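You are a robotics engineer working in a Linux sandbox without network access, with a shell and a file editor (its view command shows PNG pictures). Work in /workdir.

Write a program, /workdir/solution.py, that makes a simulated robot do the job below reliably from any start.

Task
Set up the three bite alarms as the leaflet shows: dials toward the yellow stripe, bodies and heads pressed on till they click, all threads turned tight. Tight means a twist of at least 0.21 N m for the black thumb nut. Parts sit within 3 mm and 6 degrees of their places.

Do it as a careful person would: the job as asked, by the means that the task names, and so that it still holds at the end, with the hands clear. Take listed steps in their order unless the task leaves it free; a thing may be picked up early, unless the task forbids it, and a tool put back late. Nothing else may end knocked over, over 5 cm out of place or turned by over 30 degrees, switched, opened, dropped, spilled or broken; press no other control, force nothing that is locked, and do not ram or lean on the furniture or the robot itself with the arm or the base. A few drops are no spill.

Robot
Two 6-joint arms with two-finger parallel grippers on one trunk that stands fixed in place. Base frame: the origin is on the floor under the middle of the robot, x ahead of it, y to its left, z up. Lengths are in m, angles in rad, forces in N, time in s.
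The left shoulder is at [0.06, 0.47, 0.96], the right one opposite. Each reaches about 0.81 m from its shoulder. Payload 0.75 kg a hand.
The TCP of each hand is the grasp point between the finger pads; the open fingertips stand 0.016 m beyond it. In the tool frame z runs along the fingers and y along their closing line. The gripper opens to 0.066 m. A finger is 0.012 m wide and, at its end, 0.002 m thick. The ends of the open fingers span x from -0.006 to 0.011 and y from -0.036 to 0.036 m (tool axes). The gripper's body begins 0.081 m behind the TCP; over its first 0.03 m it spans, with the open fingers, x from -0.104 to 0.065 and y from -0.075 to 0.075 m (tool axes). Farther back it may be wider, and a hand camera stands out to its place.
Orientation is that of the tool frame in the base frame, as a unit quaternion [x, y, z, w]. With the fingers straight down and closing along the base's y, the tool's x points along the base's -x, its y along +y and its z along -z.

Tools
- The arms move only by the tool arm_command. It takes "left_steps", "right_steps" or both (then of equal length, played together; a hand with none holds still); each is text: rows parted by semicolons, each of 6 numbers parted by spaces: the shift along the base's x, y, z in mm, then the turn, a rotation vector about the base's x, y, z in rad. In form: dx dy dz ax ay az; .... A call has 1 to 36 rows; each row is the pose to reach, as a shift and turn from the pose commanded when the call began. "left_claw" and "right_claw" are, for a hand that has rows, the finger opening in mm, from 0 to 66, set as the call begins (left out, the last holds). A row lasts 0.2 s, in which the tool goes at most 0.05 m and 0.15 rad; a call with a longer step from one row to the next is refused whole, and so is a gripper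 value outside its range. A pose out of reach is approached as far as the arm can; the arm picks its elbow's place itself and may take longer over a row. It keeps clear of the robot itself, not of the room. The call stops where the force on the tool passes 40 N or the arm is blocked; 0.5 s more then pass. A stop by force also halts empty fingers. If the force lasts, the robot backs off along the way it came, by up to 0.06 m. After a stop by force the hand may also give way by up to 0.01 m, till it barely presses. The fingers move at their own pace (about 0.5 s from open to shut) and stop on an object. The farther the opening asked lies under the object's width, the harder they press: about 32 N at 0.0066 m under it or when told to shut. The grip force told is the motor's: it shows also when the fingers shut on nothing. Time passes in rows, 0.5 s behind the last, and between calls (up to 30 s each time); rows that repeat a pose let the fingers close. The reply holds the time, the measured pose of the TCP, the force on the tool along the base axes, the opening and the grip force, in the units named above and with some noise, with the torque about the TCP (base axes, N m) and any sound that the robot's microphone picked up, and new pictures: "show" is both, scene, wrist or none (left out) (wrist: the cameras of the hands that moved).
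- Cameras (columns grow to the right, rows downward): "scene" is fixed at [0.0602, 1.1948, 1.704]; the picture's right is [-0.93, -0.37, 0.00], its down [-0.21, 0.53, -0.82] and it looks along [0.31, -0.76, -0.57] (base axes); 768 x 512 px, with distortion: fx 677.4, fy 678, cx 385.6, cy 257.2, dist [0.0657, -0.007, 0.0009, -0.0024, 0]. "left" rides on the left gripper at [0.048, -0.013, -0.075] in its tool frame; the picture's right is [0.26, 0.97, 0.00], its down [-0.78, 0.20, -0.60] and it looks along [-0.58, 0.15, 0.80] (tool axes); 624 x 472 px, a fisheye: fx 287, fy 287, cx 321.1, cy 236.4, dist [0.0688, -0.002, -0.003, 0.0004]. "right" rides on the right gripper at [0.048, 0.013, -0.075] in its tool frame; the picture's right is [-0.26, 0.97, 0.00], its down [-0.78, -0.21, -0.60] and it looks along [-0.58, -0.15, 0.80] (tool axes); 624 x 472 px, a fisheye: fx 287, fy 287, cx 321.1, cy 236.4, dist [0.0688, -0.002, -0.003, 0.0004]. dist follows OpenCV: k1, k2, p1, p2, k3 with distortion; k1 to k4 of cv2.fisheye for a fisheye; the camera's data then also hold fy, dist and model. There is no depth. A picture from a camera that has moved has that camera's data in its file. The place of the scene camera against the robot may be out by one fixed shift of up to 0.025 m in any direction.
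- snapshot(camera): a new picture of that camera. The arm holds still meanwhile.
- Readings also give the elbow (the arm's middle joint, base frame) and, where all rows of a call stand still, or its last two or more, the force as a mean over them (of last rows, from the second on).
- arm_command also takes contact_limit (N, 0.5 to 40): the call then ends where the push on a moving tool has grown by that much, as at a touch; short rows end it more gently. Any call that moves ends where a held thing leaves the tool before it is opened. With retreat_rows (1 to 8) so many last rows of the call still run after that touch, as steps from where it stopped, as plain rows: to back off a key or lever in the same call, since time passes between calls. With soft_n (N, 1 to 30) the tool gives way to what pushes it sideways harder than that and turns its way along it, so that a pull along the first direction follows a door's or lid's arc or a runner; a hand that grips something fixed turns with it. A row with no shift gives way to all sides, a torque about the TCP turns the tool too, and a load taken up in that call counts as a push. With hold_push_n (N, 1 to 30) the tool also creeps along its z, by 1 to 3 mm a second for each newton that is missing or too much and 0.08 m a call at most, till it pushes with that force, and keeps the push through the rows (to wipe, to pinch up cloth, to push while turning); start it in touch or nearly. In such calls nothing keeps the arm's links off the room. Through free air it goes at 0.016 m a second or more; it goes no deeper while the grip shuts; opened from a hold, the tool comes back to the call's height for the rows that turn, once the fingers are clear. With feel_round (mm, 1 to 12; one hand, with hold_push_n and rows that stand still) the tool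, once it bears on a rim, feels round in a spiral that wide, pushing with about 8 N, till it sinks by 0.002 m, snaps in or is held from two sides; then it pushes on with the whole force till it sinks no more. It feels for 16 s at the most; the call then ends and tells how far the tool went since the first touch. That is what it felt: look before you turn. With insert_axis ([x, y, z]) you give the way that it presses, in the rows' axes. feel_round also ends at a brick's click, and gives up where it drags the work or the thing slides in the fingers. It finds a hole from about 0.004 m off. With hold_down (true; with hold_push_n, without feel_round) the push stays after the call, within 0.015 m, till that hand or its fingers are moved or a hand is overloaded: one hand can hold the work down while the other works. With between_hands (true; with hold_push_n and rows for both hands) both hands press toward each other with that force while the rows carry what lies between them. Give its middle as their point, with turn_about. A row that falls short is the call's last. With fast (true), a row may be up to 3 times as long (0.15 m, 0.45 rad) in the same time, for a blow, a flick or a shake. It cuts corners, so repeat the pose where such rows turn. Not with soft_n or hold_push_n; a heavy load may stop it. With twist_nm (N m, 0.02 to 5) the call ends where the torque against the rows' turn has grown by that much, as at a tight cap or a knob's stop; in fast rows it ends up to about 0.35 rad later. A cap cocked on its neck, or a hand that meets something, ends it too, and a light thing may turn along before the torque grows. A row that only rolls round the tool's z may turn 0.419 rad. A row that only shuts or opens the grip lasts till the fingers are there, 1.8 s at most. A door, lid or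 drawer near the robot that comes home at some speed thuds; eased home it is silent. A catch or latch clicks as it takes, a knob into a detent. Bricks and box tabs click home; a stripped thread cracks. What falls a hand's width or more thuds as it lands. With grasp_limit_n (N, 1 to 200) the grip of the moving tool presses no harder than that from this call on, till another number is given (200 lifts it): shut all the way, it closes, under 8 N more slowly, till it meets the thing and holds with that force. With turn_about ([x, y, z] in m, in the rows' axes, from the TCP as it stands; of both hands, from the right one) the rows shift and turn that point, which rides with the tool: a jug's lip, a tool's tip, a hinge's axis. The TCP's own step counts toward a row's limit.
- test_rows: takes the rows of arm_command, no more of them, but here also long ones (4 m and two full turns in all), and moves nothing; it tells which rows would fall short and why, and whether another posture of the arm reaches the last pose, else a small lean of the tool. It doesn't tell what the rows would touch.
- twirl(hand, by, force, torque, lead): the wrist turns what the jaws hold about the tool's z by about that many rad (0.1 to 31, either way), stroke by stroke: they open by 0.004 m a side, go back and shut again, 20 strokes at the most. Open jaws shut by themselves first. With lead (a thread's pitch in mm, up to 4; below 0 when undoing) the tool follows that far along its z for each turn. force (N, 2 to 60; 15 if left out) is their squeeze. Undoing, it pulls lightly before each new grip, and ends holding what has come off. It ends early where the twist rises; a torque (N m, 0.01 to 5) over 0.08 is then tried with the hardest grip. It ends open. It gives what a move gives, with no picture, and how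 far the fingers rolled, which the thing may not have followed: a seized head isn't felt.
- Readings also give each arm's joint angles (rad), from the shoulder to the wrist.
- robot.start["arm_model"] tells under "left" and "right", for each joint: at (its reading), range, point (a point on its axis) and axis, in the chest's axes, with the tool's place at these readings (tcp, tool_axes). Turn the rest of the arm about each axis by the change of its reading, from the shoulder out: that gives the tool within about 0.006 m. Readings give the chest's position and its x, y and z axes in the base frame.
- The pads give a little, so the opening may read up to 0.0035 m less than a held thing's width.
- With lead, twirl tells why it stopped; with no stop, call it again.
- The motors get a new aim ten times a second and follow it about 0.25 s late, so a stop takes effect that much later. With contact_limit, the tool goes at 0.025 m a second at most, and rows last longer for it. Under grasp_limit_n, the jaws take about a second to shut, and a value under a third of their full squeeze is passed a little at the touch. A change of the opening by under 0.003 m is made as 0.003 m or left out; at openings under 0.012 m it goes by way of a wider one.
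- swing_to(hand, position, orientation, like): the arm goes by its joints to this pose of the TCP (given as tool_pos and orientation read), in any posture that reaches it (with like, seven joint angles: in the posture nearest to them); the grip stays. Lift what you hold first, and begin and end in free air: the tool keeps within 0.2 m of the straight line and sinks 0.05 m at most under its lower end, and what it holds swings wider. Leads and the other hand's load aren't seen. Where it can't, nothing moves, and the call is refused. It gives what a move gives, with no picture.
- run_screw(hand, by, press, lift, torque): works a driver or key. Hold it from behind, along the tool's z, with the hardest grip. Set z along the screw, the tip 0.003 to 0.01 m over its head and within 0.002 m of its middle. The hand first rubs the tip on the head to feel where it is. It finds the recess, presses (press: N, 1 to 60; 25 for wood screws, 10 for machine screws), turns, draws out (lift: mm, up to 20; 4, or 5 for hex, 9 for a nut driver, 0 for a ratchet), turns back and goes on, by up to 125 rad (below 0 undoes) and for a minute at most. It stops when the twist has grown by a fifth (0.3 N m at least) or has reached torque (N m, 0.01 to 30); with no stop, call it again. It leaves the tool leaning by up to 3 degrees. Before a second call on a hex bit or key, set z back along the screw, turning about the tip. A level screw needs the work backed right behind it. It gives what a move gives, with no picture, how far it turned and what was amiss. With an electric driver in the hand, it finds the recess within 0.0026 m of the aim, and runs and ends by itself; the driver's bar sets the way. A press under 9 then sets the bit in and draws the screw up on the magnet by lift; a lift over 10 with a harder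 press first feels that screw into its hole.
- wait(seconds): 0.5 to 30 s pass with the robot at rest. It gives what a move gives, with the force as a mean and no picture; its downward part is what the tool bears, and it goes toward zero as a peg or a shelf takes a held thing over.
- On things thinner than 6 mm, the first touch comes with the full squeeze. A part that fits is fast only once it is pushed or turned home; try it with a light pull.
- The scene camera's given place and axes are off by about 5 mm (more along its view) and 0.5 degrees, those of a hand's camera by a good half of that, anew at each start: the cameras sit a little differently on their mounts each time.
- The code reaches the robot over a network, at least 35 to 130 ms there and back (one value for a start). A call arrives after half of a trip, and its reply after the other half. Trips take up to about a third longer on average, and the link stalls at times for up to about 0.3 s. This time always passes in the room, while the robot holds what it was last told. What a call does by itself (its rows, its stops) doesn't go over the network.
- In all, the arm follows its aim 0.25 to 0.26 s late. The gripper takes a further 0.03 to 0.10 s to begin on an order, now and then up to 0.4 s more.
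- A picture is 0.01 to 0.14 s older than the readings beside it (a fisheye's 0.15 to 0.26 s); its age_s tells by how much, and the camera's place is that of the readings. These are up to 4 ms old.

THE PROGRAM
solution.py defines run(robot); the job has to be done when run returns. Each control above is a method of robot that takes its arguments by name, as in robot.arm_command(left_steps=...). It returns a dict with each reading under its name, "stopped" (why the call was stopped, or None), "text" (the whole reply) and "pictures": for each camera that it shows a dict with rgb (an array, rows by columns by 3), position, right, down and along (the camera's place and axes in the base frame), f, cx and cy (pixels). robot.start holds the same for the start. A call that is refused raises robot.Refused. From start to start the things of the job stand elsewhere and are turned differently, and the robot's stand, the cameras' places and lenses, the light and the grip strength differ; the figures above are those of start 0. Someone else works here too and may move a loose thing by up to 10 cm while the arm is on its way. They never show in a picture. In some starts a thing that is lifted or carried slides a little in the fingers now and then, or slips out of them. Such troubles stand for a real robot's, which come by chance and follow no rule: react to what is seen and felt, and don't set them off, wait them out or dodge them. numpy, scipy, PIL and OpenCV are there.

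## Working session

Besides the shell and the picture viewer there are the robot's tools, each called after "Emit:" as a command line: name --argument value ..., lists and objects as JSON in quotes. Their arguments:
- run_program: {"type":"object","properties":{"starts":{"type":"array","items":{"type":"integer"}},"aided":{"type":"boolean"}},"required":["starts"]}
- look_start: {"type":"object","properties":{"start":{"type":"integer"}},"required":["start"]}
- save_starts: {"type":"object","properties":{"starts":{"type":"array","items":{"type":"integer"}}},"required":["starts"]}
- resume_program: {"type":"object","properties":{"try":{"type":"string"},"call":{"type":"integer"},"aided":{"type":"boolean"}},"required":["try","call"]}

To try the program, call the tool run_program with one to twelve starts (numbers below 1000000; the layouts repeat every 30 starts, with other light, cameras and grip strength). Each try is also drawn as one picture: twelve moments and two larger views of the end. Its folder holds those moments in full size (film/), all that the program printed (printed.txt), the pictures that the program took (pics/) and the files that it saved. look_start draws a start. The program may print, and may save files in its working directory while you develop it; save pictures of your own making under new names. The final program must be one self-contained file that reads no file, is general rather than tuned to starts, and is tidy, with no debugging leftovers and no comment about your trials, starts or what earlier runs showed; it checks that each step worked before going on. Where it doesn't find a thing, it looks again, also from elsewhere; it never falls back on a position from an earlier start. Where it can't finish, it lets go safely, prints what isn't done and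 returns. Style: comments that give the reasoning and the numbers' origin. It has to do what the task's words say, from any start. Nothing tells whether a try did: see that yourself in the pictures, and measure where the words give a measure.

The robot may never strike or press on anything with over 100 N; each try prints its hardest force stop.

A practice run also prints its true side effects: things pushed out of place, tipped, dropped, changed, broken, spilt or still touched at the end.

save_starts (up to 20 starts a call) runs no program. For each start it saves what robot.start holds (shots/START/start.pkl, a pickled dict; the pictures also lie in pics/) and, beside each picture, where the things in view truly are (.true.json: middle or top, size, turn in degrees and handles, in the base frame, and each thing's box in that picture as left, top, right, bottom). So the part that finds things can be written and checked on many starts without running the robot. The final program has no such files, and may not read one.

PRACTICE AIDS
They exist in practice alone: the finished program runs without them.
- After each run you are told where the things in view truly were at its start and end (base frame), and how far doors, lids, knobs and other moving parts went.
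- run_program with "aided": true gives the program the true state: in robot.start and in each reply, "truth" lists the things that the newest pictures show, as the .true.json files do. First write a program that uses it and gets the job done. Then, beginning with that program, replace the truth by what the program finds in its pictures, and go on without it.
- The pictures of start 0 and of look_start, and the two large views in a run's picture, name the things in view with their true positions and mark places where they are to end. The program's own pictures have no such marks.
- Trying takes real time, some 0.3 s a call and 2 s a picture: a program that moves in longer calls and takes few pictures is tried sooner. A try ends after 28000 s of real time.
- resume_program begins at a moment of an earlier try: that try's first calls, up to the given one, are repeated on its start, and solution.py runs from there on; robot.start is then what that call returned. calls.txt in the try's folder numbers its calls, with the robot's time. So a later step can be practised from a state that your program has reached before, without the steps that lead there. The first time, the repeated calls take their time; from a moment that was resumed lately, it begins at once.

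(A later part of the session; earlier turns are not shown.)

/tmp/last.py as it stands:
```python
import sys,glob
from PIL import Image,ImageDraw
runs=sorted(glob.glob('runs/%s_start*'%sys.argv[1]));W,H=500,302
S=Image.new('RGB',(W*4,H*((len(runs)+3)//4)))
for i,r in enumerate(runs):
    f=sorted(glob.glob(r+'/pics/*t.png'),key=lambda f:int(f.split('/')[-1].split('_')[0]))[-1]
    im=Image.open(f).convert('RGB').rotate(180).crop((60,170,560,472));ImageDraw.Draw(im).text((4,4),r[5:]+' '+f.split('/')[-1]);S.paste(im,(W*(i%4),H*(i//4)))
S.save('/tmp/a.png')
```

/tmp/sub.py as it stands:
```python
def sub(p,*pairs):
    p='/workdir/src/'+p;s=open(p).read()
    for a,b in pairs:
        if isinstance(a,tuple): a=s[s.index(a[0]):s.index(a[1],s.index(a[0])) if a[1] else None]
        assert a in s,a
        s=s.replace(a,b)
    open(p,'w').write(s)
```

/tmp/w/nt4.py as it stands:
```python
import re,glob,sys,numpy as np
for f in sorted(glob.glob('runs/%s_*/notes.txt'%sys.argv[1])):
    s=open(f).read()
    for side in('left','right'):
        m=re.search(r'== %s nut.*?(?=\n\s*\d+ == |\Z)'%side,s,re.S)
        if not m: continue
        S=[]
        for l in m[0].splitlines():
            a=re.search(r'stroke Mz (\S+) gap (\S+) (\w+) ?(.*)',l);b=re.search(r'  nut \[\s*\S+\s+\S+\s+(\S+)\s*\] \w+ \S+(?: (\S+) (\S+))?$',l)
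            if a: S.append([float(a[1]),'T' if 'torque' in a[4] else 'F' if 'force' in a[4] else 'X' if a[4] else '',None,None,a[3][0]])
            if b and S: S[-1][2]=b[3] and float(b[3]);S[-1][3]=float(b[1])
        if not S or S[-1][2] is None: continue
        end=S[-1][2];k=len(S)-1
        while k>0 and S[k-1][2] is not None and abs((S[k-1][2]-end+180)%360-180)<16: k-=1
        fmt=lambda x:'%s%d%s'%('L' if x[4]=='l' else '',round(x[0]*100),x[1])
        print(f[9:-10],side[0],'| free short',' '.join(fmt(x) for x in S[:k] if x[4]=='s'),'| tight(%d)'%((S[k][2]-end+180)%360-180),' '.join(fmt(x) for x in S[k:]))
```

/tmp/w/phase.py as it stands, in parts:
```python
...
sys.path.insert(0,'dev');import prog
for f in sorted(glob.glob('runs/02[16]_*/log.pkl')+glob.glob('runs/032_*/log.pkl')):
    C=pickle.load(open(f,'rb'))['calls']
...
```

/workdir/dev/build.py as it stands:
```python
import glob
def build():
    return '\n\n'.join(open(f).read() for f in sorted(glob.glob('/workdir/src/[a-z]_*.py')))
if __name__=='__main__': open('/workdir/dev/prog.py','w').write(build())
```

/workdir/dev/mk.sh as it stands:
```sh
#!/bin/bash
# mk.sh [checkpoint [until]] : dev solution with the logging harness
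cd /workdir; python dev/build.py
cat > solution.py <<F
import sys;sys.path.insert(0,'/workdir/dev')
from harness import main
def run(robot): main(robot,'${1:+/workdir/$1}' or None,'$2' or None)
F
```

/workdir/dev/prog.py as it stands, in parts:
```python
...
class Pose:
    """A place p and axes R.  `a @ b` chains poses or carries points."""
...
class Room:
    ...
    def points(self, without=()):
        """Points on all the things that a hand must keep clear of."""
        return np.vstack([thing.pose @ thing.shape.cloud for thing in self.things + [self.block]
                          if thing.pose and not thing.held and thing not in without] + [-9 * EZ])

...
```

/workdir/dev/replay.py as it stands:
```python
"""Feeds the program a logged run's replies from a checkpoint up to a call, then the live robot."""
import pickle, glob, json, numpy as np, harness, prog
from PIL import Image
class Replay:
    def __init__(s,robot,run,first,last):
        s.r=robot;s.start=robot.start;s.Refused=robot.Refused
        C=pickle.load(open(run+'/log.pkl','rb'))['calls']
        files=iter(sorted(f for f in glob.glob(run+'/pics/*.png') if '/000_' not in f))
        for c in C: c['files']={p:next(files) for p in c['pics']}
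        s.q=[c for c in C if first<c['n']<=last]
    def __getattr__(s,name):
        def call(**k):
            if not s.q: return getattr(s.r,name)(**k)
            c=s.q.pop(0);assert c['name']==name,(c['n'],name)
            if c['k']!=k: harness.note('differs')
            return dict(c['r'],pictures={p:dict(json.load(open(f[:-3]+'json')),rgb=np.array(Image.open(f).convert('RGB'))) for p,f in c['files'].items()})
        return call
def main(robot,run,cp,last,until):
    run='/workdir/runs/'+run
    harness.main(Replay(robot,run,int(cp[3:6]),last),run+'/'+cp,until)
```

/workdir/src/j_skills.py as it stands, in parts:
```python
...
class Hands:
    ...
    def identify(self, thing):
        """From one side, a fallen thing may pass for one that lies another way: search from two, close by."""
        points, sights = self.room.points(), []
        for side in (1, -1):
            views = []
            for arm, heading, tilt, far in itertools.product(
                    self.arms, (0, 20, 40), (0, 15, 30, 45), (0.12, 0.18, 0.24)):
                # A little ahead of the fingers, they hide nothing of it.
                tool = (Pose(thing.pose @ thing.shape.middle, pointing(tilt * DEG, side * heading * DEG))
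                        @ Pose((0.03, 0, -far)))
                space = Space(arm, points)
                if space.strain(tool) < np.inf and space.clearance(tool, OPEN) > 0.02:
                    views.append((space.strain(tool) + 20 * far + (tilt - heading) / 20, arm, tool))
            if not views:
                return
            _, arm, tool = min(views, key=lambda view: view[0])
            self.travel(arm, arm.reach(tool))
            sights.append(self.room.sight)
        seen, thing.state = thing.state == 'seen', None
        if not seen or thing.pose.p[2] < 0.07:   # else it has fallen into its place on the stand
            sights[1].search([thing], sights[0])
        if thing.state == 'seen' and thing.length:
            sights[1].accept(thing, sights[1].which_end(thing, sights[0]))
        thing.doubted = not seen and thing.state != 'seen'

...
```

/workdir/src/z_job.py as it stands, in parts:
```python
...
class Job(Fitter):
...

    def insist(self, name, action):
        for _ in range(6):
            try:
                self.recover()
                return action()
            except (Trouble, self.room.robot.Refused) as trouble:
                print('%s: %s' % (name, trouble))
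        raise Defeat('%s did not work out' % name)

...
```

View /tmp/a.png

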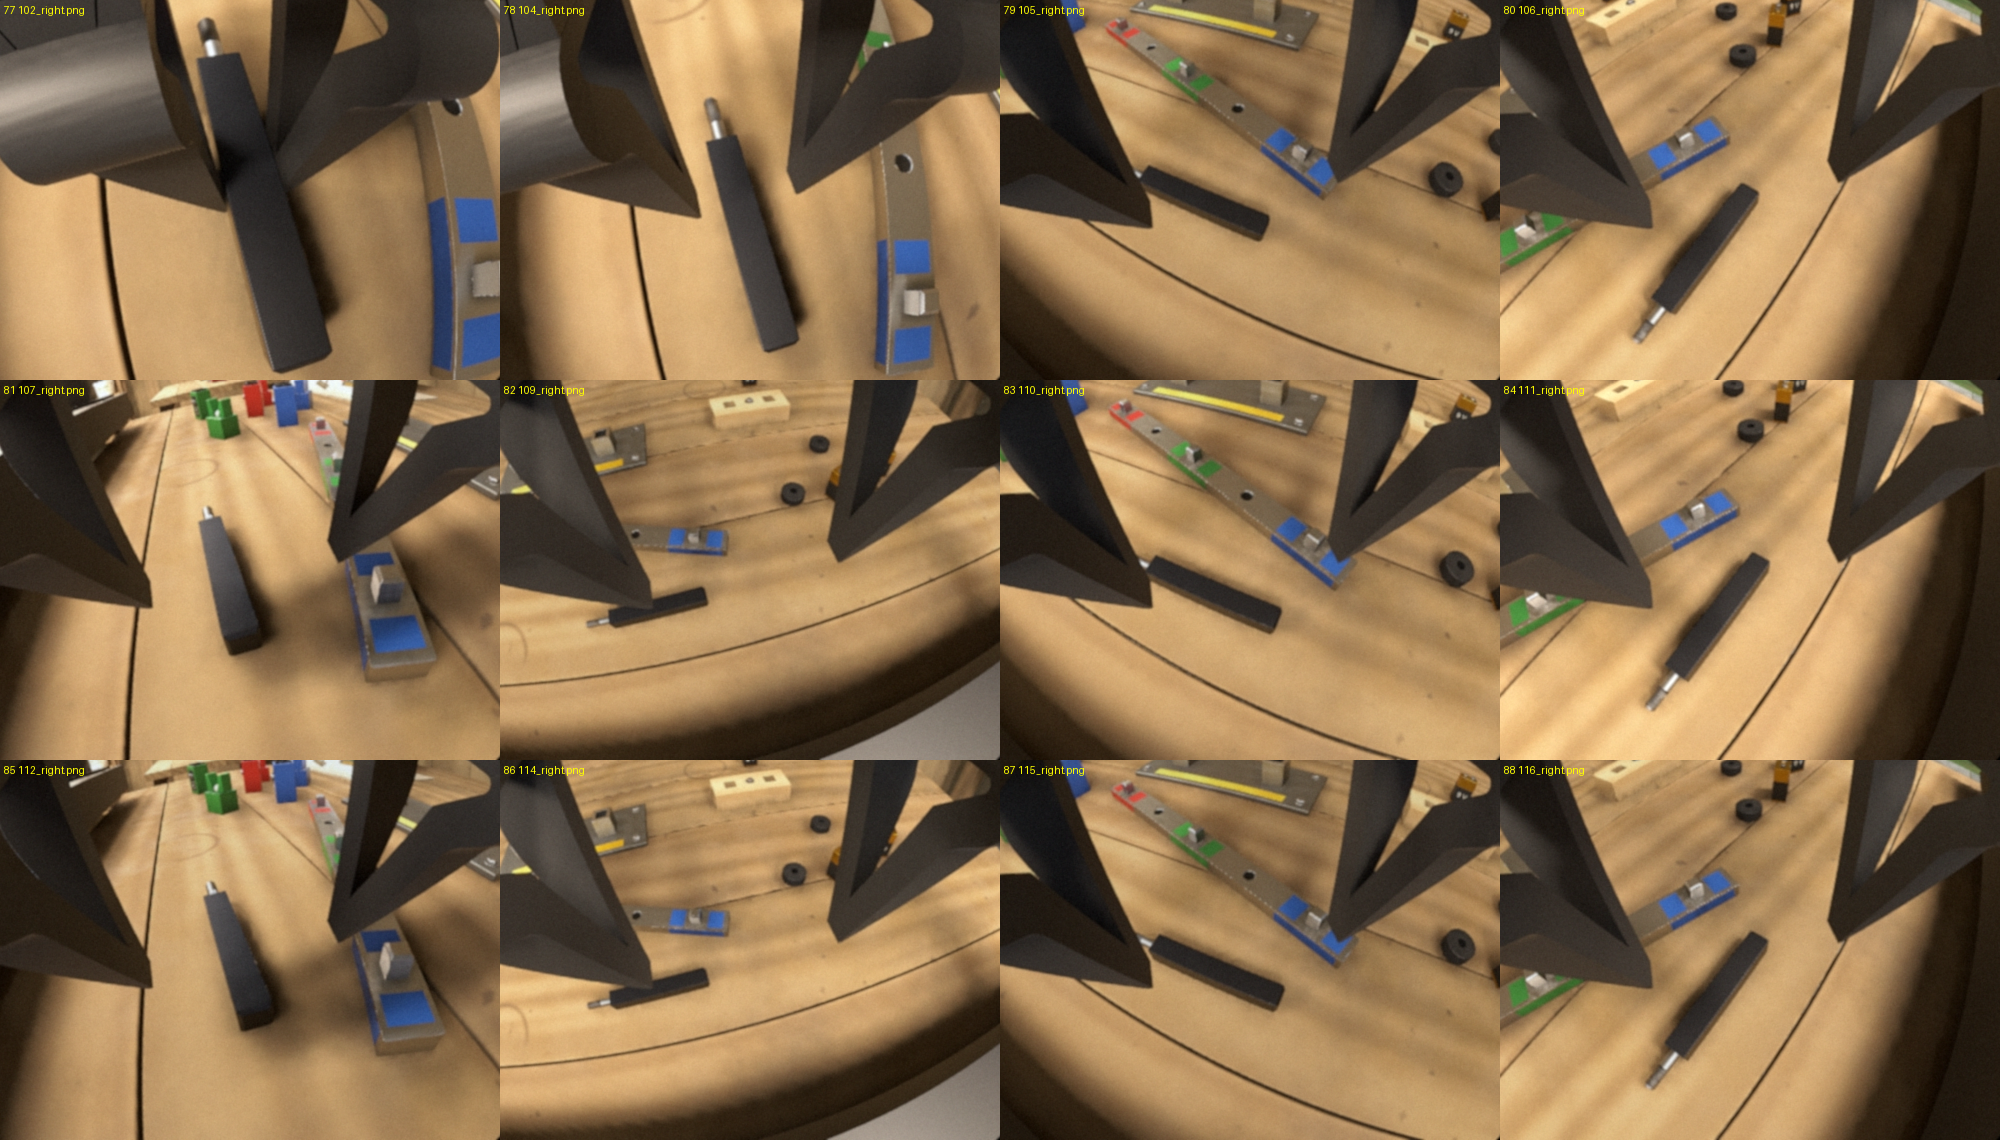

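```bash
cd /workdir; PYTHONPATH=/tmp python - <<'E'
from sub import sub
sub('j_skills.py',
('''        points, sights = self.room.points(), []
''','''        points, sights = self.room.points(), []
        # A little ahead of the fingers, they hide nothing of it; a long thing needs 30 mm more.
        behind = 0.03 if thing.shape.radius < 0.06 else 0
'''),
('''                # A little ahead of the fingers, they hide nothing of it.
''',''),
('@ Pose((0.03, 0, -far)))','@ Pose((behind, 0, -far)))'))
sub('z_job.py',('''    def insist(self, name, action):
        for _ in range(6):''','''    def insist(self, name, action):
        for _ in range(10):'''))
E
python dev/build.py; python - <<'E'
import sys;sys.path.insert(0,'/workdir/dev');import prog
print([(f.__name__,round(f().radius,3)) for f in (prog.post_shape,prog.nut_shape,prog.battery_shape,prog.bar_shape)],[round(f('red').radius,3) for f in (prog.body_shape,prog.head_shape)])
E
cat > solution.py <<'E'
import sys;sys.path.insert(0,'/workdir/dev')
import replay
def run(robot): replay.main(robot,'036_start21','cp_052_left_post.pkl',70,'bar')
E
```

```text
[('post_shape', np.float64(0.065)), ('nut_shape', np.float64(0.023)), ('battery_shape', np.float64(0.029)), ('bar_shape', np.float64(0.176))] [np.float64(0.044), np.float64(0.041)]
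```

Emit:
resume_program --try "036_start21" --call 70 --aided true

```text
start 21: the program ran to its end; ended at 416 s after 42 calls; force stops 0; side effects: none; picture: runs/038_start21/film.png
truly, at the start (base frame, m): square post middle [0.61, -0.218, 0.81], turned -90.0 degrees; square post middle [0.61, -0.282, 0.81], turned -90.0 degrees; buzz bar middle [0.439, 0.004, 0.754], turned -109.0 degrees; alarm battery middle [0.42, -0.312, 0.764], turned -67.0 degrees; alarm battery middle [0.441, -0.389, 0.764], turned -112.0 degrees; alarm battery middle [0.715, -0.28, 0.764], turned -92.0 degrees; black thumb nut middle [0.578, -0.166, 0.748], turned -85.0 degrees; black thumb nut middle [0.504, -0.326, 0.748], turned -64.0 degrees; red alarm body middle [0.454, 0.364, 0.773], turned -107.0 degrees; red alarm head middle [0.499, 0.462, 0.77], turned -99.0 degrees; green alarm body middle [0.357, 0.453, 0.773], turned -74.0 degrees; green alarm head middle [0.578, 0.233, 0.77], turned -78.0 degrees; blue alarm body middle [0.477, 0.247, 0.773], turned -106.0 degrees; blue alarm head middle [0.548, 0.35, 0.77], turned -124.0 degrees
truly, at the end (base frame, m): square post middle [0.59, -0.02, 0.812], turned -179.0 degrees; square post middle [0.59, 0.12, 0.812], turned -1.0 degrees; buzz bar middle [0.439, 0.004, 0.754], turned -109.0 degrees; alarm battery middle [0.42, -0.312, 0.764], turned -67.0 degrees; alarm battery middle [0.715, -0.28, 0.764], turned -92.0 degrees; black thumb nut middle [0.426, -0.253, 0.748], turned -110.0 degrees; black thumb nut middle [0.504, -0.326, 0.748], turned -64.0 degrees; red alarm body middle [0.454, 0.364, 0.773], turned -107.0 degrees; red alarm head middle [0.499, 0.462, 0.77], turned -99.0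 degrees; green alarm body middle [0.357, 0.453, 0.773], turned -74.0 degrees; green alarm head middle [0.373, 0.248, 0.77], turned -65.0 degrees; blue alarm body middle [0.477, 0.247, 0.773], turned -106.0 degrees; blue alarm head middle [0.548, 0.35, 0.77], turned -124.0 degrees
right post: the post does not go in
```

```bash
cd /workdir; awk '$1>=70' runs/038_start21/notes.txt | cut -c1-170; bash dev/mk.sh
```

```text
 70   SLID [-3.1  0.  -1.4  0.3 11.9  0.1] gap 15.0 seen 0.51
 70   enter feel [-11.4  -0.7  33.2   0.5  10.1  -0.1] F [-6.4 -8.9 -0.3] m0.51 base seen 0.81 TRUE [-1. -1. 33.] err [ 1. -0. -1.] t11
 70 PRINT right post: the post does not go in
 71   SLID [36.9 -1.1 11.9  0.9 -0.8 -0. ] gap 15.0 seen 0.52
 77   put [ 266. -350.    8.] [-2.7 -1.9  0.   0.   0.  -0.1] missed 0.41
 79 FOUND post [ 366. -351.    8.] up [-1. -0. -0.] z [ 1.  0. -0.] m0.93 seen False ([0.364, -0.352, 0.748], 2.0, 90)
 79 take post right 180 -100 85 [ 302. -352.    8.]
 83   took gap 15.0 [ 1.2 -0.5  2.3  3.1  0.5  0.8] m0.72
 88   put [ 535. -232.    8.] [ 0.3  0.7 -2.2  0.1 -0.7  0.4] seen 0.84
 90 FOUND post [ 480. -200.    2.] up [-1.   0.1 -0.1] z [-0.9  0.5 -0.1] m0.81 seen False ([0.477, -0.201, 0.748], 150.0, 90)
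 90 take post right 180 -70 85 [ 536. -232.    7.]
 94   ORIENT 2 [0. 0. 0. 0. 0. 0.]
 94   took gap 15.0 [ 1.8 -0.3  4.4 -0.6  0.6  0.2] m0.78
 98   put [ 330. -350.    0.] [-0.4 -3.4 -0.6 -0.5  0.1  2.5] seen 0.84
100 FOUND post [ 330. -352.   64.] up [ 0. -0.  1.] z [0. 0. 1.] m0.65 None False ([0.328, -0.353, 0.804], 90.0, 0)
100 take post right 0 55 60 [ 329. -352.   -0.]
105   took gap 15.0 [-0.8  0.6 -1.1  1.6  0.5  2.5] m0.89
108   enter peck [ 0.3 -0.1 24.5  0.6 -1.5  0.9] F [-0.1 -2.3  3.5] m0.84 base seen 0.68 TRUE [-2. -1. 24.] err [1. 0. 0.] t2
109   seat [ 0.2 -0.1 -0.2  0.2 -0.6  0.1] F [ -6.7 -10.    8.6] m0.82 base seen 0.68 TRUE [-1.  0.  0.] err [ 1. -0. -0.] t1
110   seat [ 0.2 -0.1 -0.   0.1 -0.2 -0.1] F [-5.3 -8.  15.4] m0.83 base seen 0.68 TRUE [0. 0. 0.] err [-0. -0. -0.] t0
112   left [-0.1 -0.5 -1.1  0.1  0.2 -2. ] seen 0.87
112 == end clock 416 real 147 wait 117
```

Emit:
run_program --starts '[110,111,112,113,114,115,116,117,118,119]' --aided true

```text
start 110: the program ran to its end; ended at 1718 s after 495 calls; force stops 1, the hardest at 40 N; side effects: none; picture: runs/039_start110/film.png
truly, at the start (base frame, m): square post middle [0.61, -0.218, 0.81], turned -90.0 degrees; square post middle [0.61, -0.282, 0.81], turned -90.0 degrees; buzz bar middle [0.438, 0.055, 0.754], turned -113.0 degrees; alarm battery middle [0.394, -0.302, 0.764], turned -82.0 degrees; alarm battery middle [0.647, -0.334, 0.764], turned -114.0 degrees; alarm battery middle [0.571, -0.369, 0.764], turned -74.0 degrees; black thumb nut middle [0.564, -0.137, 0.748], turned -76.0 degrees; black thumb nut middle [0.383, -0.164, 0.748], turned -96.0 degrees; red alarm body middle [0.413, 0.366, 0.773], turned -124.0 degrees; red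 alarm head middle [0.511, 0.37, 0.77], turned -116.0 degrees; green alarm body middle [0.475, 0.451, 0.773], turned -97.0 degrees; green alarm head middle [0.592, 0.222, 0.77], turned -113.0 degrees; blue alarm body middle [0.499, 0.298, 0.773], turned -126.0 degrees; blue alarm head middle [0.597, 0.409, 0.77], turned -85.0 degrees
truly, at the end (base frame, m): square post middle [0.59, -0.02, 0.812], turned 178.0 degrees; square post middle [0.59, 0.12, 0.812], turned -2.0 degrees; buzz bar middle [0.59, 0.05, 0.862], turned -90.0 degrees; black thumb nut middle [0.59, 0.12, 0.87], turned -17.0 degrees; black thumb nut middle [0.59, -0.02, 0.87], turned -80.0 degrees; red alarm body middle [0.591, 0.19, 0.895], turned -90.0 degrees; red alarm head middle [0.591, 0.19, 0.954], turned -91.0 degrees; green alarm body middle [0.591, 0.05, 0.895], turned -91.0 degrees; green alarm head middle [0.591, 0.05, 0.954], turned -91.0 degrees; blue alarm body middle [0.59, -0.09, 0.895], turned -90.0 degrees; blue alarm head middle [0.59, -0.09, 0.954], turned -90.0 degrees

start 111: the program ran to its end; ended at 1971 s after 545 calls; force stops 0; side effects: none; picture: runs/039_start111/film.png
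truly, at the start (base frame, m): square post middle [0.61, -0.218, 0.81], turned -90.0 degrees; square post middle [0.61, -0.282, 0.81], turned -90.0 degrees; buzz bar middle [0.439, 0.004, 0.754], turned -109.0 degrees; alarm battery middle [0.42, -0.312, 0.764], turned -67.0 degrees; alarm battery middle [0.441, -0.389, 0.764], turned -112.0 degrees; alarm battery middle [0.715, -0.28, 0.764], turned -92.0 degrees; black thumb nut middle [0.578, -0.165, 0.748], turned -85.0 degrees; black thumb nut middle [0.505, -0.325, 0.748], turned -64.0 degrees; red alarm body middle [0.454, 0.364, 0.773], turned -107.0 degrees; red alarm head middle [0.499, 0.462, 0.77], turned -99.0 degrees; green alarm body middle [0.357, 0.453, 0.773], turned -74.0 degrees; green alarm head middle [0.578, 0.234, 0.77], turned -78.0 degrees; blue alarm body middle [0.477, 0.247, 0.773], turned -106.0 degrees; blue alarm head middle [0.548, 0.35, 0.77], turned -124.0 degrees
truly, at the end (base frame, m): square post middle [0.59, -0.02, 0.812], turned 179.0 degrees; square post middle [0.59, 0.12, 0.812], turned -1.0 degrees; buzz bar middle [0.59, 0.05, 0.862], turned -90.0 degrees; black thumb nut middle [0.59, -0.02, 0.87], turned -52.0 degrees; black thumb nut middle [0.59, 0.12, 0.87], turned -53.0 degrees; red alarm body middle [0.591, 0.19, 0.895], turned -90.0 degrees; green alarm body middle [0.59, 0.05, 0.895], turned -90.0 degrees; green alarm head middle [0.59, 0.05, 0.954], turned -91.0 degrees; blue alarm body middle [0.589, -0.09, 0.895], turned -90.0 degrees; blue alarm head middle [0.589, -0.09, 0.954], turned -90.0 degrees
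making way: the green head is not where it was
red head: the red head does not go in

start 112: the program ran to its end; ended at 1895 s after 533 calls; force stops 0; side effects: none; picture: runs/039_start112/film.png
truly, at the start (base frame, m): square post middle [0.61, -0.218, 0.81], turned -90.0 degrees; square post middle [0.61, -0.282, 0.81], turned -90.0 degrees; buzz bar middle [0.474, 0.072, 0.754], turned -72.0 degrees; alarm battery middle [0.406, -0.327, 0.764], turned -117.0 degrees; alarm battery middle [0.669, -0.394, 0.764], turned -79.0 degrees; alarm battery middle [0.613, -0.413, 0.764], turned -105.0 degrees; black thumb nut middle [0.545, -0.152, 0.748], turned -61.0 degrees; black thumb nut middle [0.459, -0.283, 0.748], turned -115.0 degrees; red alarm body middle [0.434, 0.397, 0.773], turned -117.0 degrees; red alarm head middle [0.518, 0.484, 0.77], turned -86.0 degrees; green alarm body middle [0.356, 0.43, 0.773], turned -114.0 degrees; green alarm head middle [0.589, 0.214, 0.77], turned -85.0 degrees; blue alarm body middle [0.521, 0.333, 0.773], turned -87.0 degrees; blue alarm head middle [0.502, 0.396, 0.77], turned -85.0 degrees
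truly, at the end (base frame, m): square post middle [0.59, -0.02, 0.812], turned 178.0 degrees; square post middle [0.59, 0.12, 0.812], turned -2.0 degrees; buzz bar middle [0.59, 0.051, 0.862], turned -90.0 degrees; black thumb nut middle [0.59, 0.12, 0.87], turned -107.0 degrees; black thumb nut middle [0.59, -0.02, 0.87], turned -31.0 degrees; red alarm body middle [0.59, 0.191, 0.895], turned -90.0 degrees; red alarm head middle [0.59, 0.191, 0.954], turned -89.0 degrees; green alarm body middle [0.59, 0.051, 0.895], turned -90.0 degrees; green alarm head middle [0.59, 0.051, 0.954], turned -91.0 degrees; blue alarm body middle [0.591, -0.089, 0.895], turned -89.0 degrees; blue alarm head middle [0.591, -0.089, 0.954], turned -89.0 degrees
green body: the green body is not where it was
red head: the red head does not go in

start 113: the program ran to its end; ended at 1651 s after 483 calls; force stops 0; side effects: none; picture: runs/039_start113/film.png
truly, at the start (base frame, m): square post middle [0.61, -0.218, 0.81], turned -90.0 degrees; square post middle [0.61, -0.282, 0.81], turned -90.0 degrees; buzz bar middle [0.464, 0.014, 0.754], turned -106.0 degrees; alarm battery middle [0.477, -0.327, 0.764], turned -89.0 degrees; alarm battery middle [0.523, -0.311, 0.764], turned -80.0 degrees; alarm battery middle [0.674, -0.366, 0.764], turned -85.0 degrees; black thumb nut middle [0.515, -0.192, 0.748], turned -106.0 degrees; black thumb nut middle [0.354, -0.149, 0.748], turned -119.0 degrees; red alarm body middle [0.402, 0.392, 0.773], turned -96.0 degrees; red alarm head middle [0.526, 0.461, 0.77], turned -93.0 degrees; green alarm body middle [0.508, 0.379, 0.773], turned -68.0 degrees; green alarm head middle [0.461, 0.243, 0.77], turned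 -69.0 degrees; blue alarm body middle [0.382, 0.249, 0.773], turned -112.0 degrees; blue alarm head middle [0.598, 0.273, 0.77], turned -61.0 degrees
truly, at the end (base frame, m): square post middle [0.59, -0.02, 0.812], turned 179.0 degrees; square post middle [0.59, 0.12, 0.812], turned -2.0 degrees; buzz bar middle [0.59, 0.05, 0.862], turned -91.0 degrees; alarm battery middle [0.589, -0.091, 0.926], turned -90.0 degrees; black thumb nut middle [0.59, -0.02, 0.87], turned -95.0 degrees; black thumb nut middle [0.59, 0.12, 0.87], turned -88.0 degrees; red alarm body middle [0.592, 0.19, 0.895], turned -90.0 degrees; red alarm head middle [0.592, 0.19, 0.954], turned -90.0 degrees; green alarm body middle [0.59, 0.05, 0.895], turned -91.0 degrees; green alarm head middle [0.59, 0.05, 0.954], turned -90.0 degrees; blue alarm body middle [0.589, -0.09, 0.895], turned -90.0 degrees; blue alarm head middle [0.589, -0.09, 0.954], turned -90.0 degrees
red battery: the battery slipped out of the fingers
red head: the red head is not where it was

start 114: the program ran to its end; ended at 1966 s after 555 calls; force stops 0; side effects: none; picture: runs/039_start114/film.png
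truly, at the start (base frame, m): square post middle [0.61, -0.218, 0.81], turned -90.0 degrees; square post middle [0.61, -0.282, 0.81], turned -90.0 degrees; buzz bar middle [0.452, 0.065, 0.754], turned -107.0 degrees; alarm battery middle [0.572, -0.318, 0.764], turned -114.0 degrees; alarm battery middle [0.521, -0.293, 0.764], turned -80.0 degrees; alarm battery middle [0.605, -0.419, 0.764], turned -61.0 degrees; black thumb nut middle [0.39, -0.164, 0.748], turned -87.0 degrees; black thumb nut middle [0.377, -0.286, 0.748], turned -110.0 degrees; red alarm body middle [0.358, 0.281, 0.773], turned -108.0 degrees; red alarm head middle [0.572, 0.452, 0.77], turned -94.0 degrees; green alarm body middle [0.468, 0.446, 0.773], turned -96.0 degrees; green alarm head middle [0.629, 0.301, 0.77], turned -101.0 degrees; blue alarm body middle [0.494, 0.326, 0.773], turned -120.0 degrees; blue alarm head middle [0.629, 0.428, 0.77], turned -103.0 degrees
truly, at the end (base frame, m): square post middle [0.59, -0.02, 0.812], turned 177.0 degrees; square post middle [0.59, 0.12, 0.812], turned -2.0 degrees; buzz bar middle [0.591, 0.05, 0.862], turned -90.0 degrees; alarm battery middle [0.591, -0.09, 0.926], turned -91.0 degrees; black thumb nut middle [0.59, 0.12, 0.87], turned -14.0 degrees; black thumb nut middle [0.59, -0.02, 0.87], turned -55.0 degrees; red alarm body middle [0.591, 0.19, 0.895], turned -90.0 degrees; red alarm head middle [0.591, 0.19, 0.954], turned -90.0 degrees; green alarm body middle [0.591, 0.05, 0.895], turned -91.0 degrees; green alarm head middle [0.591, 0.05, 0.954], turned -91.0 degrees; blue alarm body middle [0.591, -0.09, 0.895], turned -90.0 degrees; blue alarm head middle [0.591, -0.09, 0.954], turned -90.0 degrees
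left post: the post does not go home
left post: the post does not go home
left nut: the nut is not where it was
green head: the green head does not click

start 115: the program ran to its end; ended at 1938 s after 542 calls; force stops 0; side effects: none; picture: runs/039_start115/film.png
truly, at the start (base frame, m): square post middle [0.61, -0.218, 0.81], turned -90.0 degrees; square post middle [0.61, -0.282, 0.81], turned -90.0 degrees; buzz bar middle [0.42, 0.064, 0.754], turned -79.0 degrees; alarm battery middle [0.464, -0.34, 0.764], turned -61.0 degrees; alarm battery middle [0.421, -0.378, 0.764], turned -92.0 degrees; alarm battery middle [0.73, -0.398, 0.764], turned -128.0 degrees; black thumb nut middle [0.495, -0.159, 0.748], turned -65.0 degrees; black thumb nut middle [0.529, -0.324, 0.748], turned -52.0 degrees; red alarm body middle [0.402, 0.331, 0.773], turned -101.0 degrees; red alarm head middle [0.469, 0.492, 0.77], turned -78.0 degrees; green alarm body middle [0.46, 0.408, 0.773], turned -53.0 degrees; green alarm head middle [0.642, 0.285, 0.77], turned -65.0 degrees; blue alarm body middle [0.568, 0.234, 0.773], turned -91.0 degrees; blue alarm head middle [0.507, 0.324, 0.77], turned -126.0 degrees
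truly, at the end (base frame, m): square post middle [0.59, -0.02, 0.812], turned 178.0 degrees; square post middle [0.59, 0.12, 0.812], turned -2.0 degrees; buzz bar middle [0.59, 0.05, 0.862], turned -90.0 degrees; black thumb nut middle [0.59, -0.02, 0.87], turned -37.0 degrees; black thumb nut middle [0.59, 0.12, 0.87], turned -46.0 degrees; red alarm body middle [0.591, 0.19, 0.895], turned -90.0 degrees; red alarm head middle [0.591, 0.19, 0.954], turned -92.0 degrees; green alarm body middle [0.59, 0.05, 0.895], turned -91.0 degrees; green alarm head middle [0.59, 0.05, 0.954], turned -91.0 degrees; blue alarm body middle [0.589, -0.09, 0.895], turned -89.0 degrees; blue alarm head middle [0.589, -0.09, 0.954], turned -89.0 degrees
bar: the bar slipped out of the fingers
red head: the red head does not go in

start 116: the program ran to its end; ended at 1651 s after 476 calls; force stops 0; side effects: none; picture: runs/039_start116/film.png
truly, at the start (base frame, m): square post middle [0.61, -0.218, 0.81], turned -90.0 degrees; square post middle [0.61, -0.282, 0.81], turned -90.0 degrees; buzz bar middle [0.453, 0.06, 0.754], turned -79.0 degrees; alarm battery middle [0.493, -0.36, 0.764], turned -73.0 degrees; alarm battery middle [0.541, -0.302, 0.764], turned -64.0 degrees; alarm battery middle [0.657, -0.342, 0.764], turned -110.0 degrees; black thumb nut middle [0.446, -0.214, 0.748], turned -88.0 degrees; black thumb nut middle [0.452, -0.275, 0.748], turned -75.0 degrees; red alarm body middle [0.405, 0.359, 0.773], turned -87.0 degrees; red alarm head middle [0.648, 0.497, 0.77], turned -125.0 degrees; green alarm body middle [0.488, 0.444, 0.773], turned -72.0 degrees; green alarm head middle [0.588, 0.238, 0.77], turned -70.0 degrees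; blue alarm body middle [0.332, 0.179, 0.773], turned -94.0 degrees; blue alarm head middle [0.575, 0.391, 0.77], turned -86.0 degrees
truly, at the end (base frame, m): square post middle [0.59, -0.02, 0.812], turned 177.0 degrees; square post middle [0.59, 0.12, 0.812], turned -2.0 degrees; buzz bar middle [0.59, 0.05, 0.862], turned -90.0 degrees; black thumb nut middle [0.59, 0.12, 0.87], turned -26.0 degrees; black thumb nut middle [0.59, -0.02, 0.87], turned -19.0 degrees; red alarm body middle [0.59, 0.19, 0.895], turned -90.0 degrees; red alarm head middle [0.59, 0.19, 0.954], turned -89.0 degrees; green alarm body middle [0.59, 0.05, 0.895], turned -91.0 degrees; green alarm head middle [0.59, 0.05, 0.954], turned -90.0 degrees; blue alarm body middle [0.59, -0.09, 0.895], turned -90.0 degrees; blue alarm head middle [0.59, -0.09, 0.954], turned -90.0 degrees
red head: the red head is not where it was

start 117: the program ran to its end; ended at 1618 s after 478 calls; force stops 0; side effects: none; picture: runs/039_start117/film.png
truly, at the start (base frame, m): square post middle [0.61, -0.218, 0.81], turned -90.0 degrees; square post middle [0.61, -0.282, 0.81], turned -90.0 degrees; buzz bar middle [0.441, 0.054, 0.754], turned -72.0 degrees; alarm battery middle [0.416, -0.27, 0.764], turned -121.0 degrees; alarm battery middle [0.564, -0.315, 0.764], turned -68.0 degrees; alarm battery middle [0.74, -0.264, 0.764], turned -129.0 degrees; black thumb nut middle [0.481, -0.198, 0.748], turned -98.0 degrees; black thumb nut middle [0.349, -0.165, 0.748], turned -53.0 degrees; red alarm body middle [0.506, 0.371, 0.773], turned -106.0 degrees; red alarm head middle [0.539, 0.506, 0.77], turned -119.0 degrees; green alarm body middle [0.341, 0.334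, 0.773], turned -80.0 degrees; green alarm head middle [0.466, 0.275, 0.77], turned -115.0 degrees; blue alarm body middle [0.584, 0.213, 0.773], turned -99.0 degrees; blue alarm head middle [0.575, 0.347, 0.77], turned -77.0 degrees
truly, at the end (base frame, m): square post middle [0.59, -0.02, 0.812], turned -92.0 degrees; square post middle [0.59, 0.12, 0.812], turned -3.0 degrees; buzz bar middle [0.589, 0.05, 0.862], turned -90.0 degrees; alarm battery middle [0.589, -0.089, 0.926], turned -89.0 degrees; black thumb nut middle [0.59, -0.02, 0.87], turned -45.0 degrees; black thumb nut middle [0.59, 0.12, 0.87], turned -19.0 degrees; red alarm body middle [0.59, 0.19, 0.895], turned -90.0 degrees; red alarm head middle [0.59, 0.19, 0.954], turned -90.0 degrees; green alarm body middle [0.589, 0.05, 0.895], turned -90.0 degrees; green alarm head middle [0.589, 0.05, 0.954], turned -90.0 degrees; blue alarm body middle [0.589, -0.09, 0.895], turned -89.0 degrees; blue alarm head middle [0.589, -0.09, 0.954], turned -90.0 degrees
red body: the red body is not where it was
green head: the green head is not where it was

start 118: the program ran to its end; ended at 1619 s after 468 calls; force stops 0; side effects: none; picture: runs/039_start118/film.png
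truly, at the start (base frame, m): square post middle [0.61, -0.218, 0.81], turned -90.0 degrees; square post middle [0.61, -0.282, 0.81], turned -90.0 degrees; buzz bar middle [0.409, 0.031, 0.754], turned -71.0 degrees; alarm battery middle [0.417, -0.28, 0.764], turned -110.0 degrees; alarm battery middle [0.513, -0.3, 0.764], turned -111.0 degrees; alarm battery middle [0.516, -0.404, 0.764], turned -69.0 degrees; black thumb nut middle [0.519, -0.116, 0.748], turned -126.0 degrees; black thumb nut middle [0.54, -0.225, 0.748], turned -79.0 degrees; red alarm body middle [0.384, 0.276, 0.773], turned -109.0 degrees; red alarm head middle [0.555, 0.498, 0.77], turned -89.0 degrees; green alarm body middle [0.432, 0.39, 0.773], turned -119.0 degrees; green alarm head middle [0.552, 0.273, 0.77], turned -109.0 degrees; blue alarm body middle [0.473, 0.26, 0.773], turned -110.0 degrees; blue alarm head middle [0.512, 0.352, 0.77], turned -97.0 degrees
truly, at the end (base frame, m): square post middle [0.59, -0.02, 0.812], turned 179.0 degrees; square post middle [0.59, 0.119, 0.812], turned -1.0 degrees; buzz bar middle [0.591, 0.049, 0.862], turned -90.0 degrees; black thumb nut middle [0.59, 0.119, 0.87], turned -118.0 degrees; black thumb nut middle [0.59, -0.02, 0.87], turned -39.0 degrees; red alarm body middle [0.59, 0.189, 0.895], turned -90.0 degrees; red alarm head middle [0.59, 0.189, 0.954], turned -90.0 degrees; green alarm body middle [0.591, 0.049, 0.895], turned -90.0 degrees; green alarm head middle [0.591, 0.049, 0.954], turned -90.0 degrees; blue alarm body middle [0.591, -0.091, 0.895], turned -89.0 degrees; blue alarm head middle [0.591, -0.091, 0.954], turned -90.0 degrees

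start 119: the program ran to its end; ended at 1607 s after 472 calls; force stops 1, the hardest at 40 N; side effects: none; picture: runs/039_start119/film.png
truly, at the start (base frame, m): square post middle [0.61, -0.218, 0.81], turned -90.0 degrees; square post middle [0.61, -0.282, 0.81], turned -90.0 degrees; buzz bar middle [0.502, 0.002, 0.754], turned -91.0 degrees; alarm battery middle [0.537, -0.302, 0.764], turned -72.0 degrees; alarm battery middle [0.418, -0.316, 0.764], turned -54.0 degrees; alarm battery middle [0.683, -0.354, 0.764], turned -129.0 degrees; black thumb nut middle [0.359, -0.145, 0.748], turned -52.0 degrees; black thumb nut middle [0.377, -0.198, 0.748], turned -86.0 degrees; red alarm body middle [0.404, 0.369, 0.773], turned -100.0 degrees; red alarm head middle [0.483, 0.368, 0.77], turned -82.0 degrees; green alarm body middle [0.5, 0.505, 0.773], turned -55.0 degrees; green alarm head middle [0.515, 0.259, 0.77], turned -60.0 degrees; blue alarm body middle [0.395, 0.266, 0.773], turned -62.0 degrees; blue alarm head middle [0.553, 0.357, 0.77], turned -95.0 degrees
truly, at the end (base frame, m): square post middle [0.59, -0.02, 0.812], turned 177.0 degrees; square post middle [0.59, 0.12, 0.812], turned -2.0 degrees; buzz bar middle [0.59, 0.05, 0.862], turned -90.0 degrees; red alarm body middle [0.59, 0.19, 0.895], turned -90.0 degrees; red alarm head middle [0.59, 0.19, 0.954], turned -91.0 degrees; green alarm body middle [0.59, 0.05, 0.895], turned -90.0 degrees; green alarm head middle [0.59, 0.05, 0.954], turned -90.0 degrees; blue alarm body middle [0.591, -0.09, 0.895], turned -89.0 degrees; blue alarm head middle [0.591, -0.09, 0.954], turned -90.0 degrees
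```

```bash
cd /workdir; cp runs/030_start120/solution.py solution.py; python /tmp/w/nt4.py 039; sed -i "s#glob.glob('runs/02\[16\]_\*/log.pkl')+glob.glob('runs/032_\*/log.pkl')#glob.glob('runs/'+sys.argv[1]+'_*/log.pkl')#" /tmp/w/phase.py; python /tmp/w/phase.py 039 | cut -c1-120 | head -20; awk '/== red head/,/== green head/' runs/039_start111/notes.txt | cut -c1-170; python /tmp/last.py 039
```

```text
start110 l | free short  | tight(1) L74 51 49
start110 r | free short  | tight(8) L50 14 L45 2 L54
start111 l | free short  | tight(9) 3 L31 36
start111 r | free short  | tight(5) L31 27 18 L39
start112 l | free short  | tight(1) L58 42 30
start112 r | free short  | tight(3) L19 L42 30 44
start113 l | free short -3 | tight(0) L55 -22T 53
start113 r | free short 18 | tight(9) L48 30
start114 l | free short  | tight(2) L50 19 L57 -4 L58
start114 r | free short  | tight(7) L20 L6 L45 35 35
start115 l | free short  | tight(0) L33 32 35
start115 r | free short  | tight(5) L18 L24 L52 13 L38 26
start116 l | free short  | tight(6) L38 40 42
start116 r | free short  | tight(8) L27 34 7 L33
start117 l | free short  | tight(1) L51 35 49
start117 r | free short  | tight(9) L17 L41 33 30
start118 l | free short  | tight(2) L35 34 37
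start118 r | free short  | tight(14) L37 13 L23 L47 24 L38
start119 l | free short  | tight(3) L51 19 L55 36
start119 r | free short  | tight(1) L40 35 45
039_start11 l z0 0.878 yaw0 13.0 tilt 0 end -18.0 0.87 post -2.0 turn 31 peak 0.74 free 0.20 grip 33
039_start11 r z0 0.878 yaw0 -11.0 tilt 0 end -80.0 0.87 post 178.0 turn 69 peak 0.54 free 0.14 grip 33
039_start11 l z0 0.878 yaw0 27.0 tilt 0 end -54.0 0.87 post -1.0 turn 81 peak 0.36 free 0.18 grip 31
039_start11 r z0 0.878 yaw0 11.0 tilt 0 end -52.0 0.87 post 179.0 turn 63 peak 0.39 free 0.11 grip 31
039_start11 l z0 0.878 yaw0 26.0 tilt 0 end -109.0 0.87 post -3.0 turn 135 peak 0.58 free 0.19 grip 33
039_start11 r z0 0.878 yaw0 6.0 tilt 0 end -31.0 0.87 post 178.0 turn 37 peak 0.44 free 0.10 grip 33
039_start11 l z0 0.878 yaw0 -57.0 tilt 0 end -88.0 0.87 post -2.0 turn 31 peak 0.55 free 0.19 grip 33
039_start11 r z0 0.878 yaw0 -16.0 tilt 1 end -96.0 0.87 post 178.0 turn 80 peak 0.48 free 0.13 grip 33
039_start11 l z0 0.878 yaw0 12.0 tilt 0 end -15.0 0.87 post -2.0 turn 27 peak 0.58 free 0.20 grip 24
039_start11 r z0 0.878 yaw0 11.0 tilt 0 end -56.0 0.87 post 177.0 turn 67 peak 0.45 free 0.11 grip 24
039_start11 l z0 0.878 yaw0 -23.0 tilt 0 end -47.0 0.87 post -2.0 turn 24 peak 0.35 free 0.17 grip 24
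039_start11 r z0 0.878 yaw0 24.0 tilt 0 end -38.0 0.87 post 178.0 turn 62 peak 0.52 free 0.15 grip 24
039_start11 l z0 0.878 yaw0 1.0 tilt 0 end -27.0 0.87 post -2.0 turn 28 peak 0.42 free 0.18 grip 24
039_start11 r z0 0.878 yaw0 43.0 tilt 0 end -20.0 0.87 post 177.0 turn 63 peak 0.34 free 0.12 grip 24
039_start11 l z0 0.878 yaw0 5.0 tilt 0 end -19.0 0.87 post -3.0 turn 24 peak 0.51 free 0.20 grip 24
039_start11 r z0 0.878 yaw0 20.0 tilt 0 end -45.0 0.87 post -92.0 turn 65 peak 0.41 free 0.06 grip 24
039_start11 l z0 0.878 yaw0 -38.0 tilt 0 end -119.0 0.87 post -2.0 turn 81 peak 0.37 free 0.21 grip 31
039_start11 r z0 0.878 yaw0 9.0 tilt 1 end -40.0 0.87 post 179.0 turn 49 peak 0.47 free 0.15 grip 31
039_start11 l z0 0.878 yaw0 9.0 tilt 0 end -139.0 0.87 post -2.0 turn 148 peak 0.55 free 0.15 grip 25
039_start11 r z0 0.878 yaw0 34.0 tilt 0 end -31.0 0.87 post 177.0 turn 65 peak 0.45 free 0.15 grip 25
439 == red head clock 1544 real 1832 wait 1606
439 take red head left -90 55 26 [506. 467.  -0.]
444   took gap 30.9 [ 1.5 -0.3  1.1  1.6  0.6  0.1] m0.82
445   SLID [ 3.6 -0.2  2.5 -0.2 -1.5  0.4] gap 30.9 seen 0.87
446   enter peck [-0.  -0.8  4.4 -1.4 -0.1 -0.2] F [-0.4  1.4  9. ] m0.79 base seen 0.76 TRUE [0. 0. 3.] err [-0. -0.  1.] t1
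447   enter peck [ 0.  -0.3  4.  -0.9  0.   0.1] F [-4.5  2.8  7.9] m0.66 base seen 0.68 TRUE [1. 0. 3.] err [-1.  0.  1.] t0
451   enter feel [ 1.7  3.4  4.  -1.6 -0.   0.6] F [ 0.7 -1.3 -0.4] m0.67 base seen 0.81 TRUE [1. 4. 3.] err [1. 0. 1.] t1
452   enter peck [-1.4  0.2  4.  -0.5  0.1  0.3] F [-7.4  2.6  7.4] m0.66 base seen 0.68 TRUE [-1.  1.  3.] err [-0. -0.  1.] t0
456   enter feel [ 2.3  3.9  1.9 -2.4  1.3  0.9] F [ 9.9 -2.1  1.4] m0.60 base seen 0.78 TRUE [2. 6. 2.] err [ 1. -1. -0.] t5
457   enter peck [ 0.1  1.9  2.8 -1.3  0.2  0.1] F [-9.7  3.1  6. ] m0.65 base seen 0.81 TRUE [1. 4. 2.] err [-1. -1.  0.] t2
461   enter feel [ 2.6  2.2  2.5 -3.2 -1.1  0.8] F [-6.1  1.3 -0.4] m0.60 base seen 0.79 TRUE [0. 6. 2.] err [ 2. -2.  0.] t5
462   enter peck [ 1.6 -1.8  3.9 -1.2 -0.2 -0.8] F [ 4.2 -0.4  9.5] m0.70 base seen 0.75 TRUE [2. 0. 3.] err [-0. -1.  1.] t1
466   enter feel [ 0.5 -2.2  3.3  2.1 -3.4  1.7] F [-5.7 -0.6 -1.6] m0.71 base seen 0.78 TRUE [-1. -3.  2.] err [-0. -0.  1.] t6
466 PRINT red head: the red head does not go in
472   put [480.  -0.   0.] [ 1.2  0.3 -0.1 -0.   0.   1.9] seen 0.81
472 take red head left 0 40 26 [481.   0.  -0.]
476   took gap 42.9 [ 0.4  0.  -1.2 -0.1 -0.3 -0.3] m0.77
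478   enter peck [-0.4  0.8  4.   0.1 -0.   0. ] F [0.  1.3 9.3] m0.63 base seen 0.71 TRUE [0. 1. 3.] err [-0. -0.  1.] t0
479   enter peck [ 1.   1.   4.2  0.3 -0.3  0.1] F [ 0.3  0.4 10.3] m0.72 base seen 0.76 TRUE [1. 2. 3.] err [-0. -1.  1.] t0
483   enter feel [ 2.2 -0.9  1.   0.1  0.1 -1. ] F [-6.   2.7  1.3] m0.54 base seen 0.67 TRUE [ 5. -1.  0.] err [-3.  0.  1.] t6
487 HEARD heard: snap
488   snap [-0.9  0.1 -0.6 -0.2  1.5  0.5] F [-3.4  1.2 -0.7] m0.62 base seen 0.74 TRUE [ 2.  0. -1.] err [-2.  0.  0.] t2
490   left [-1.  -0.2 -0.4 -0.   0.6  0.6] seen 0.72
490 == green head clock 1763 real 2195 wait 1954
```

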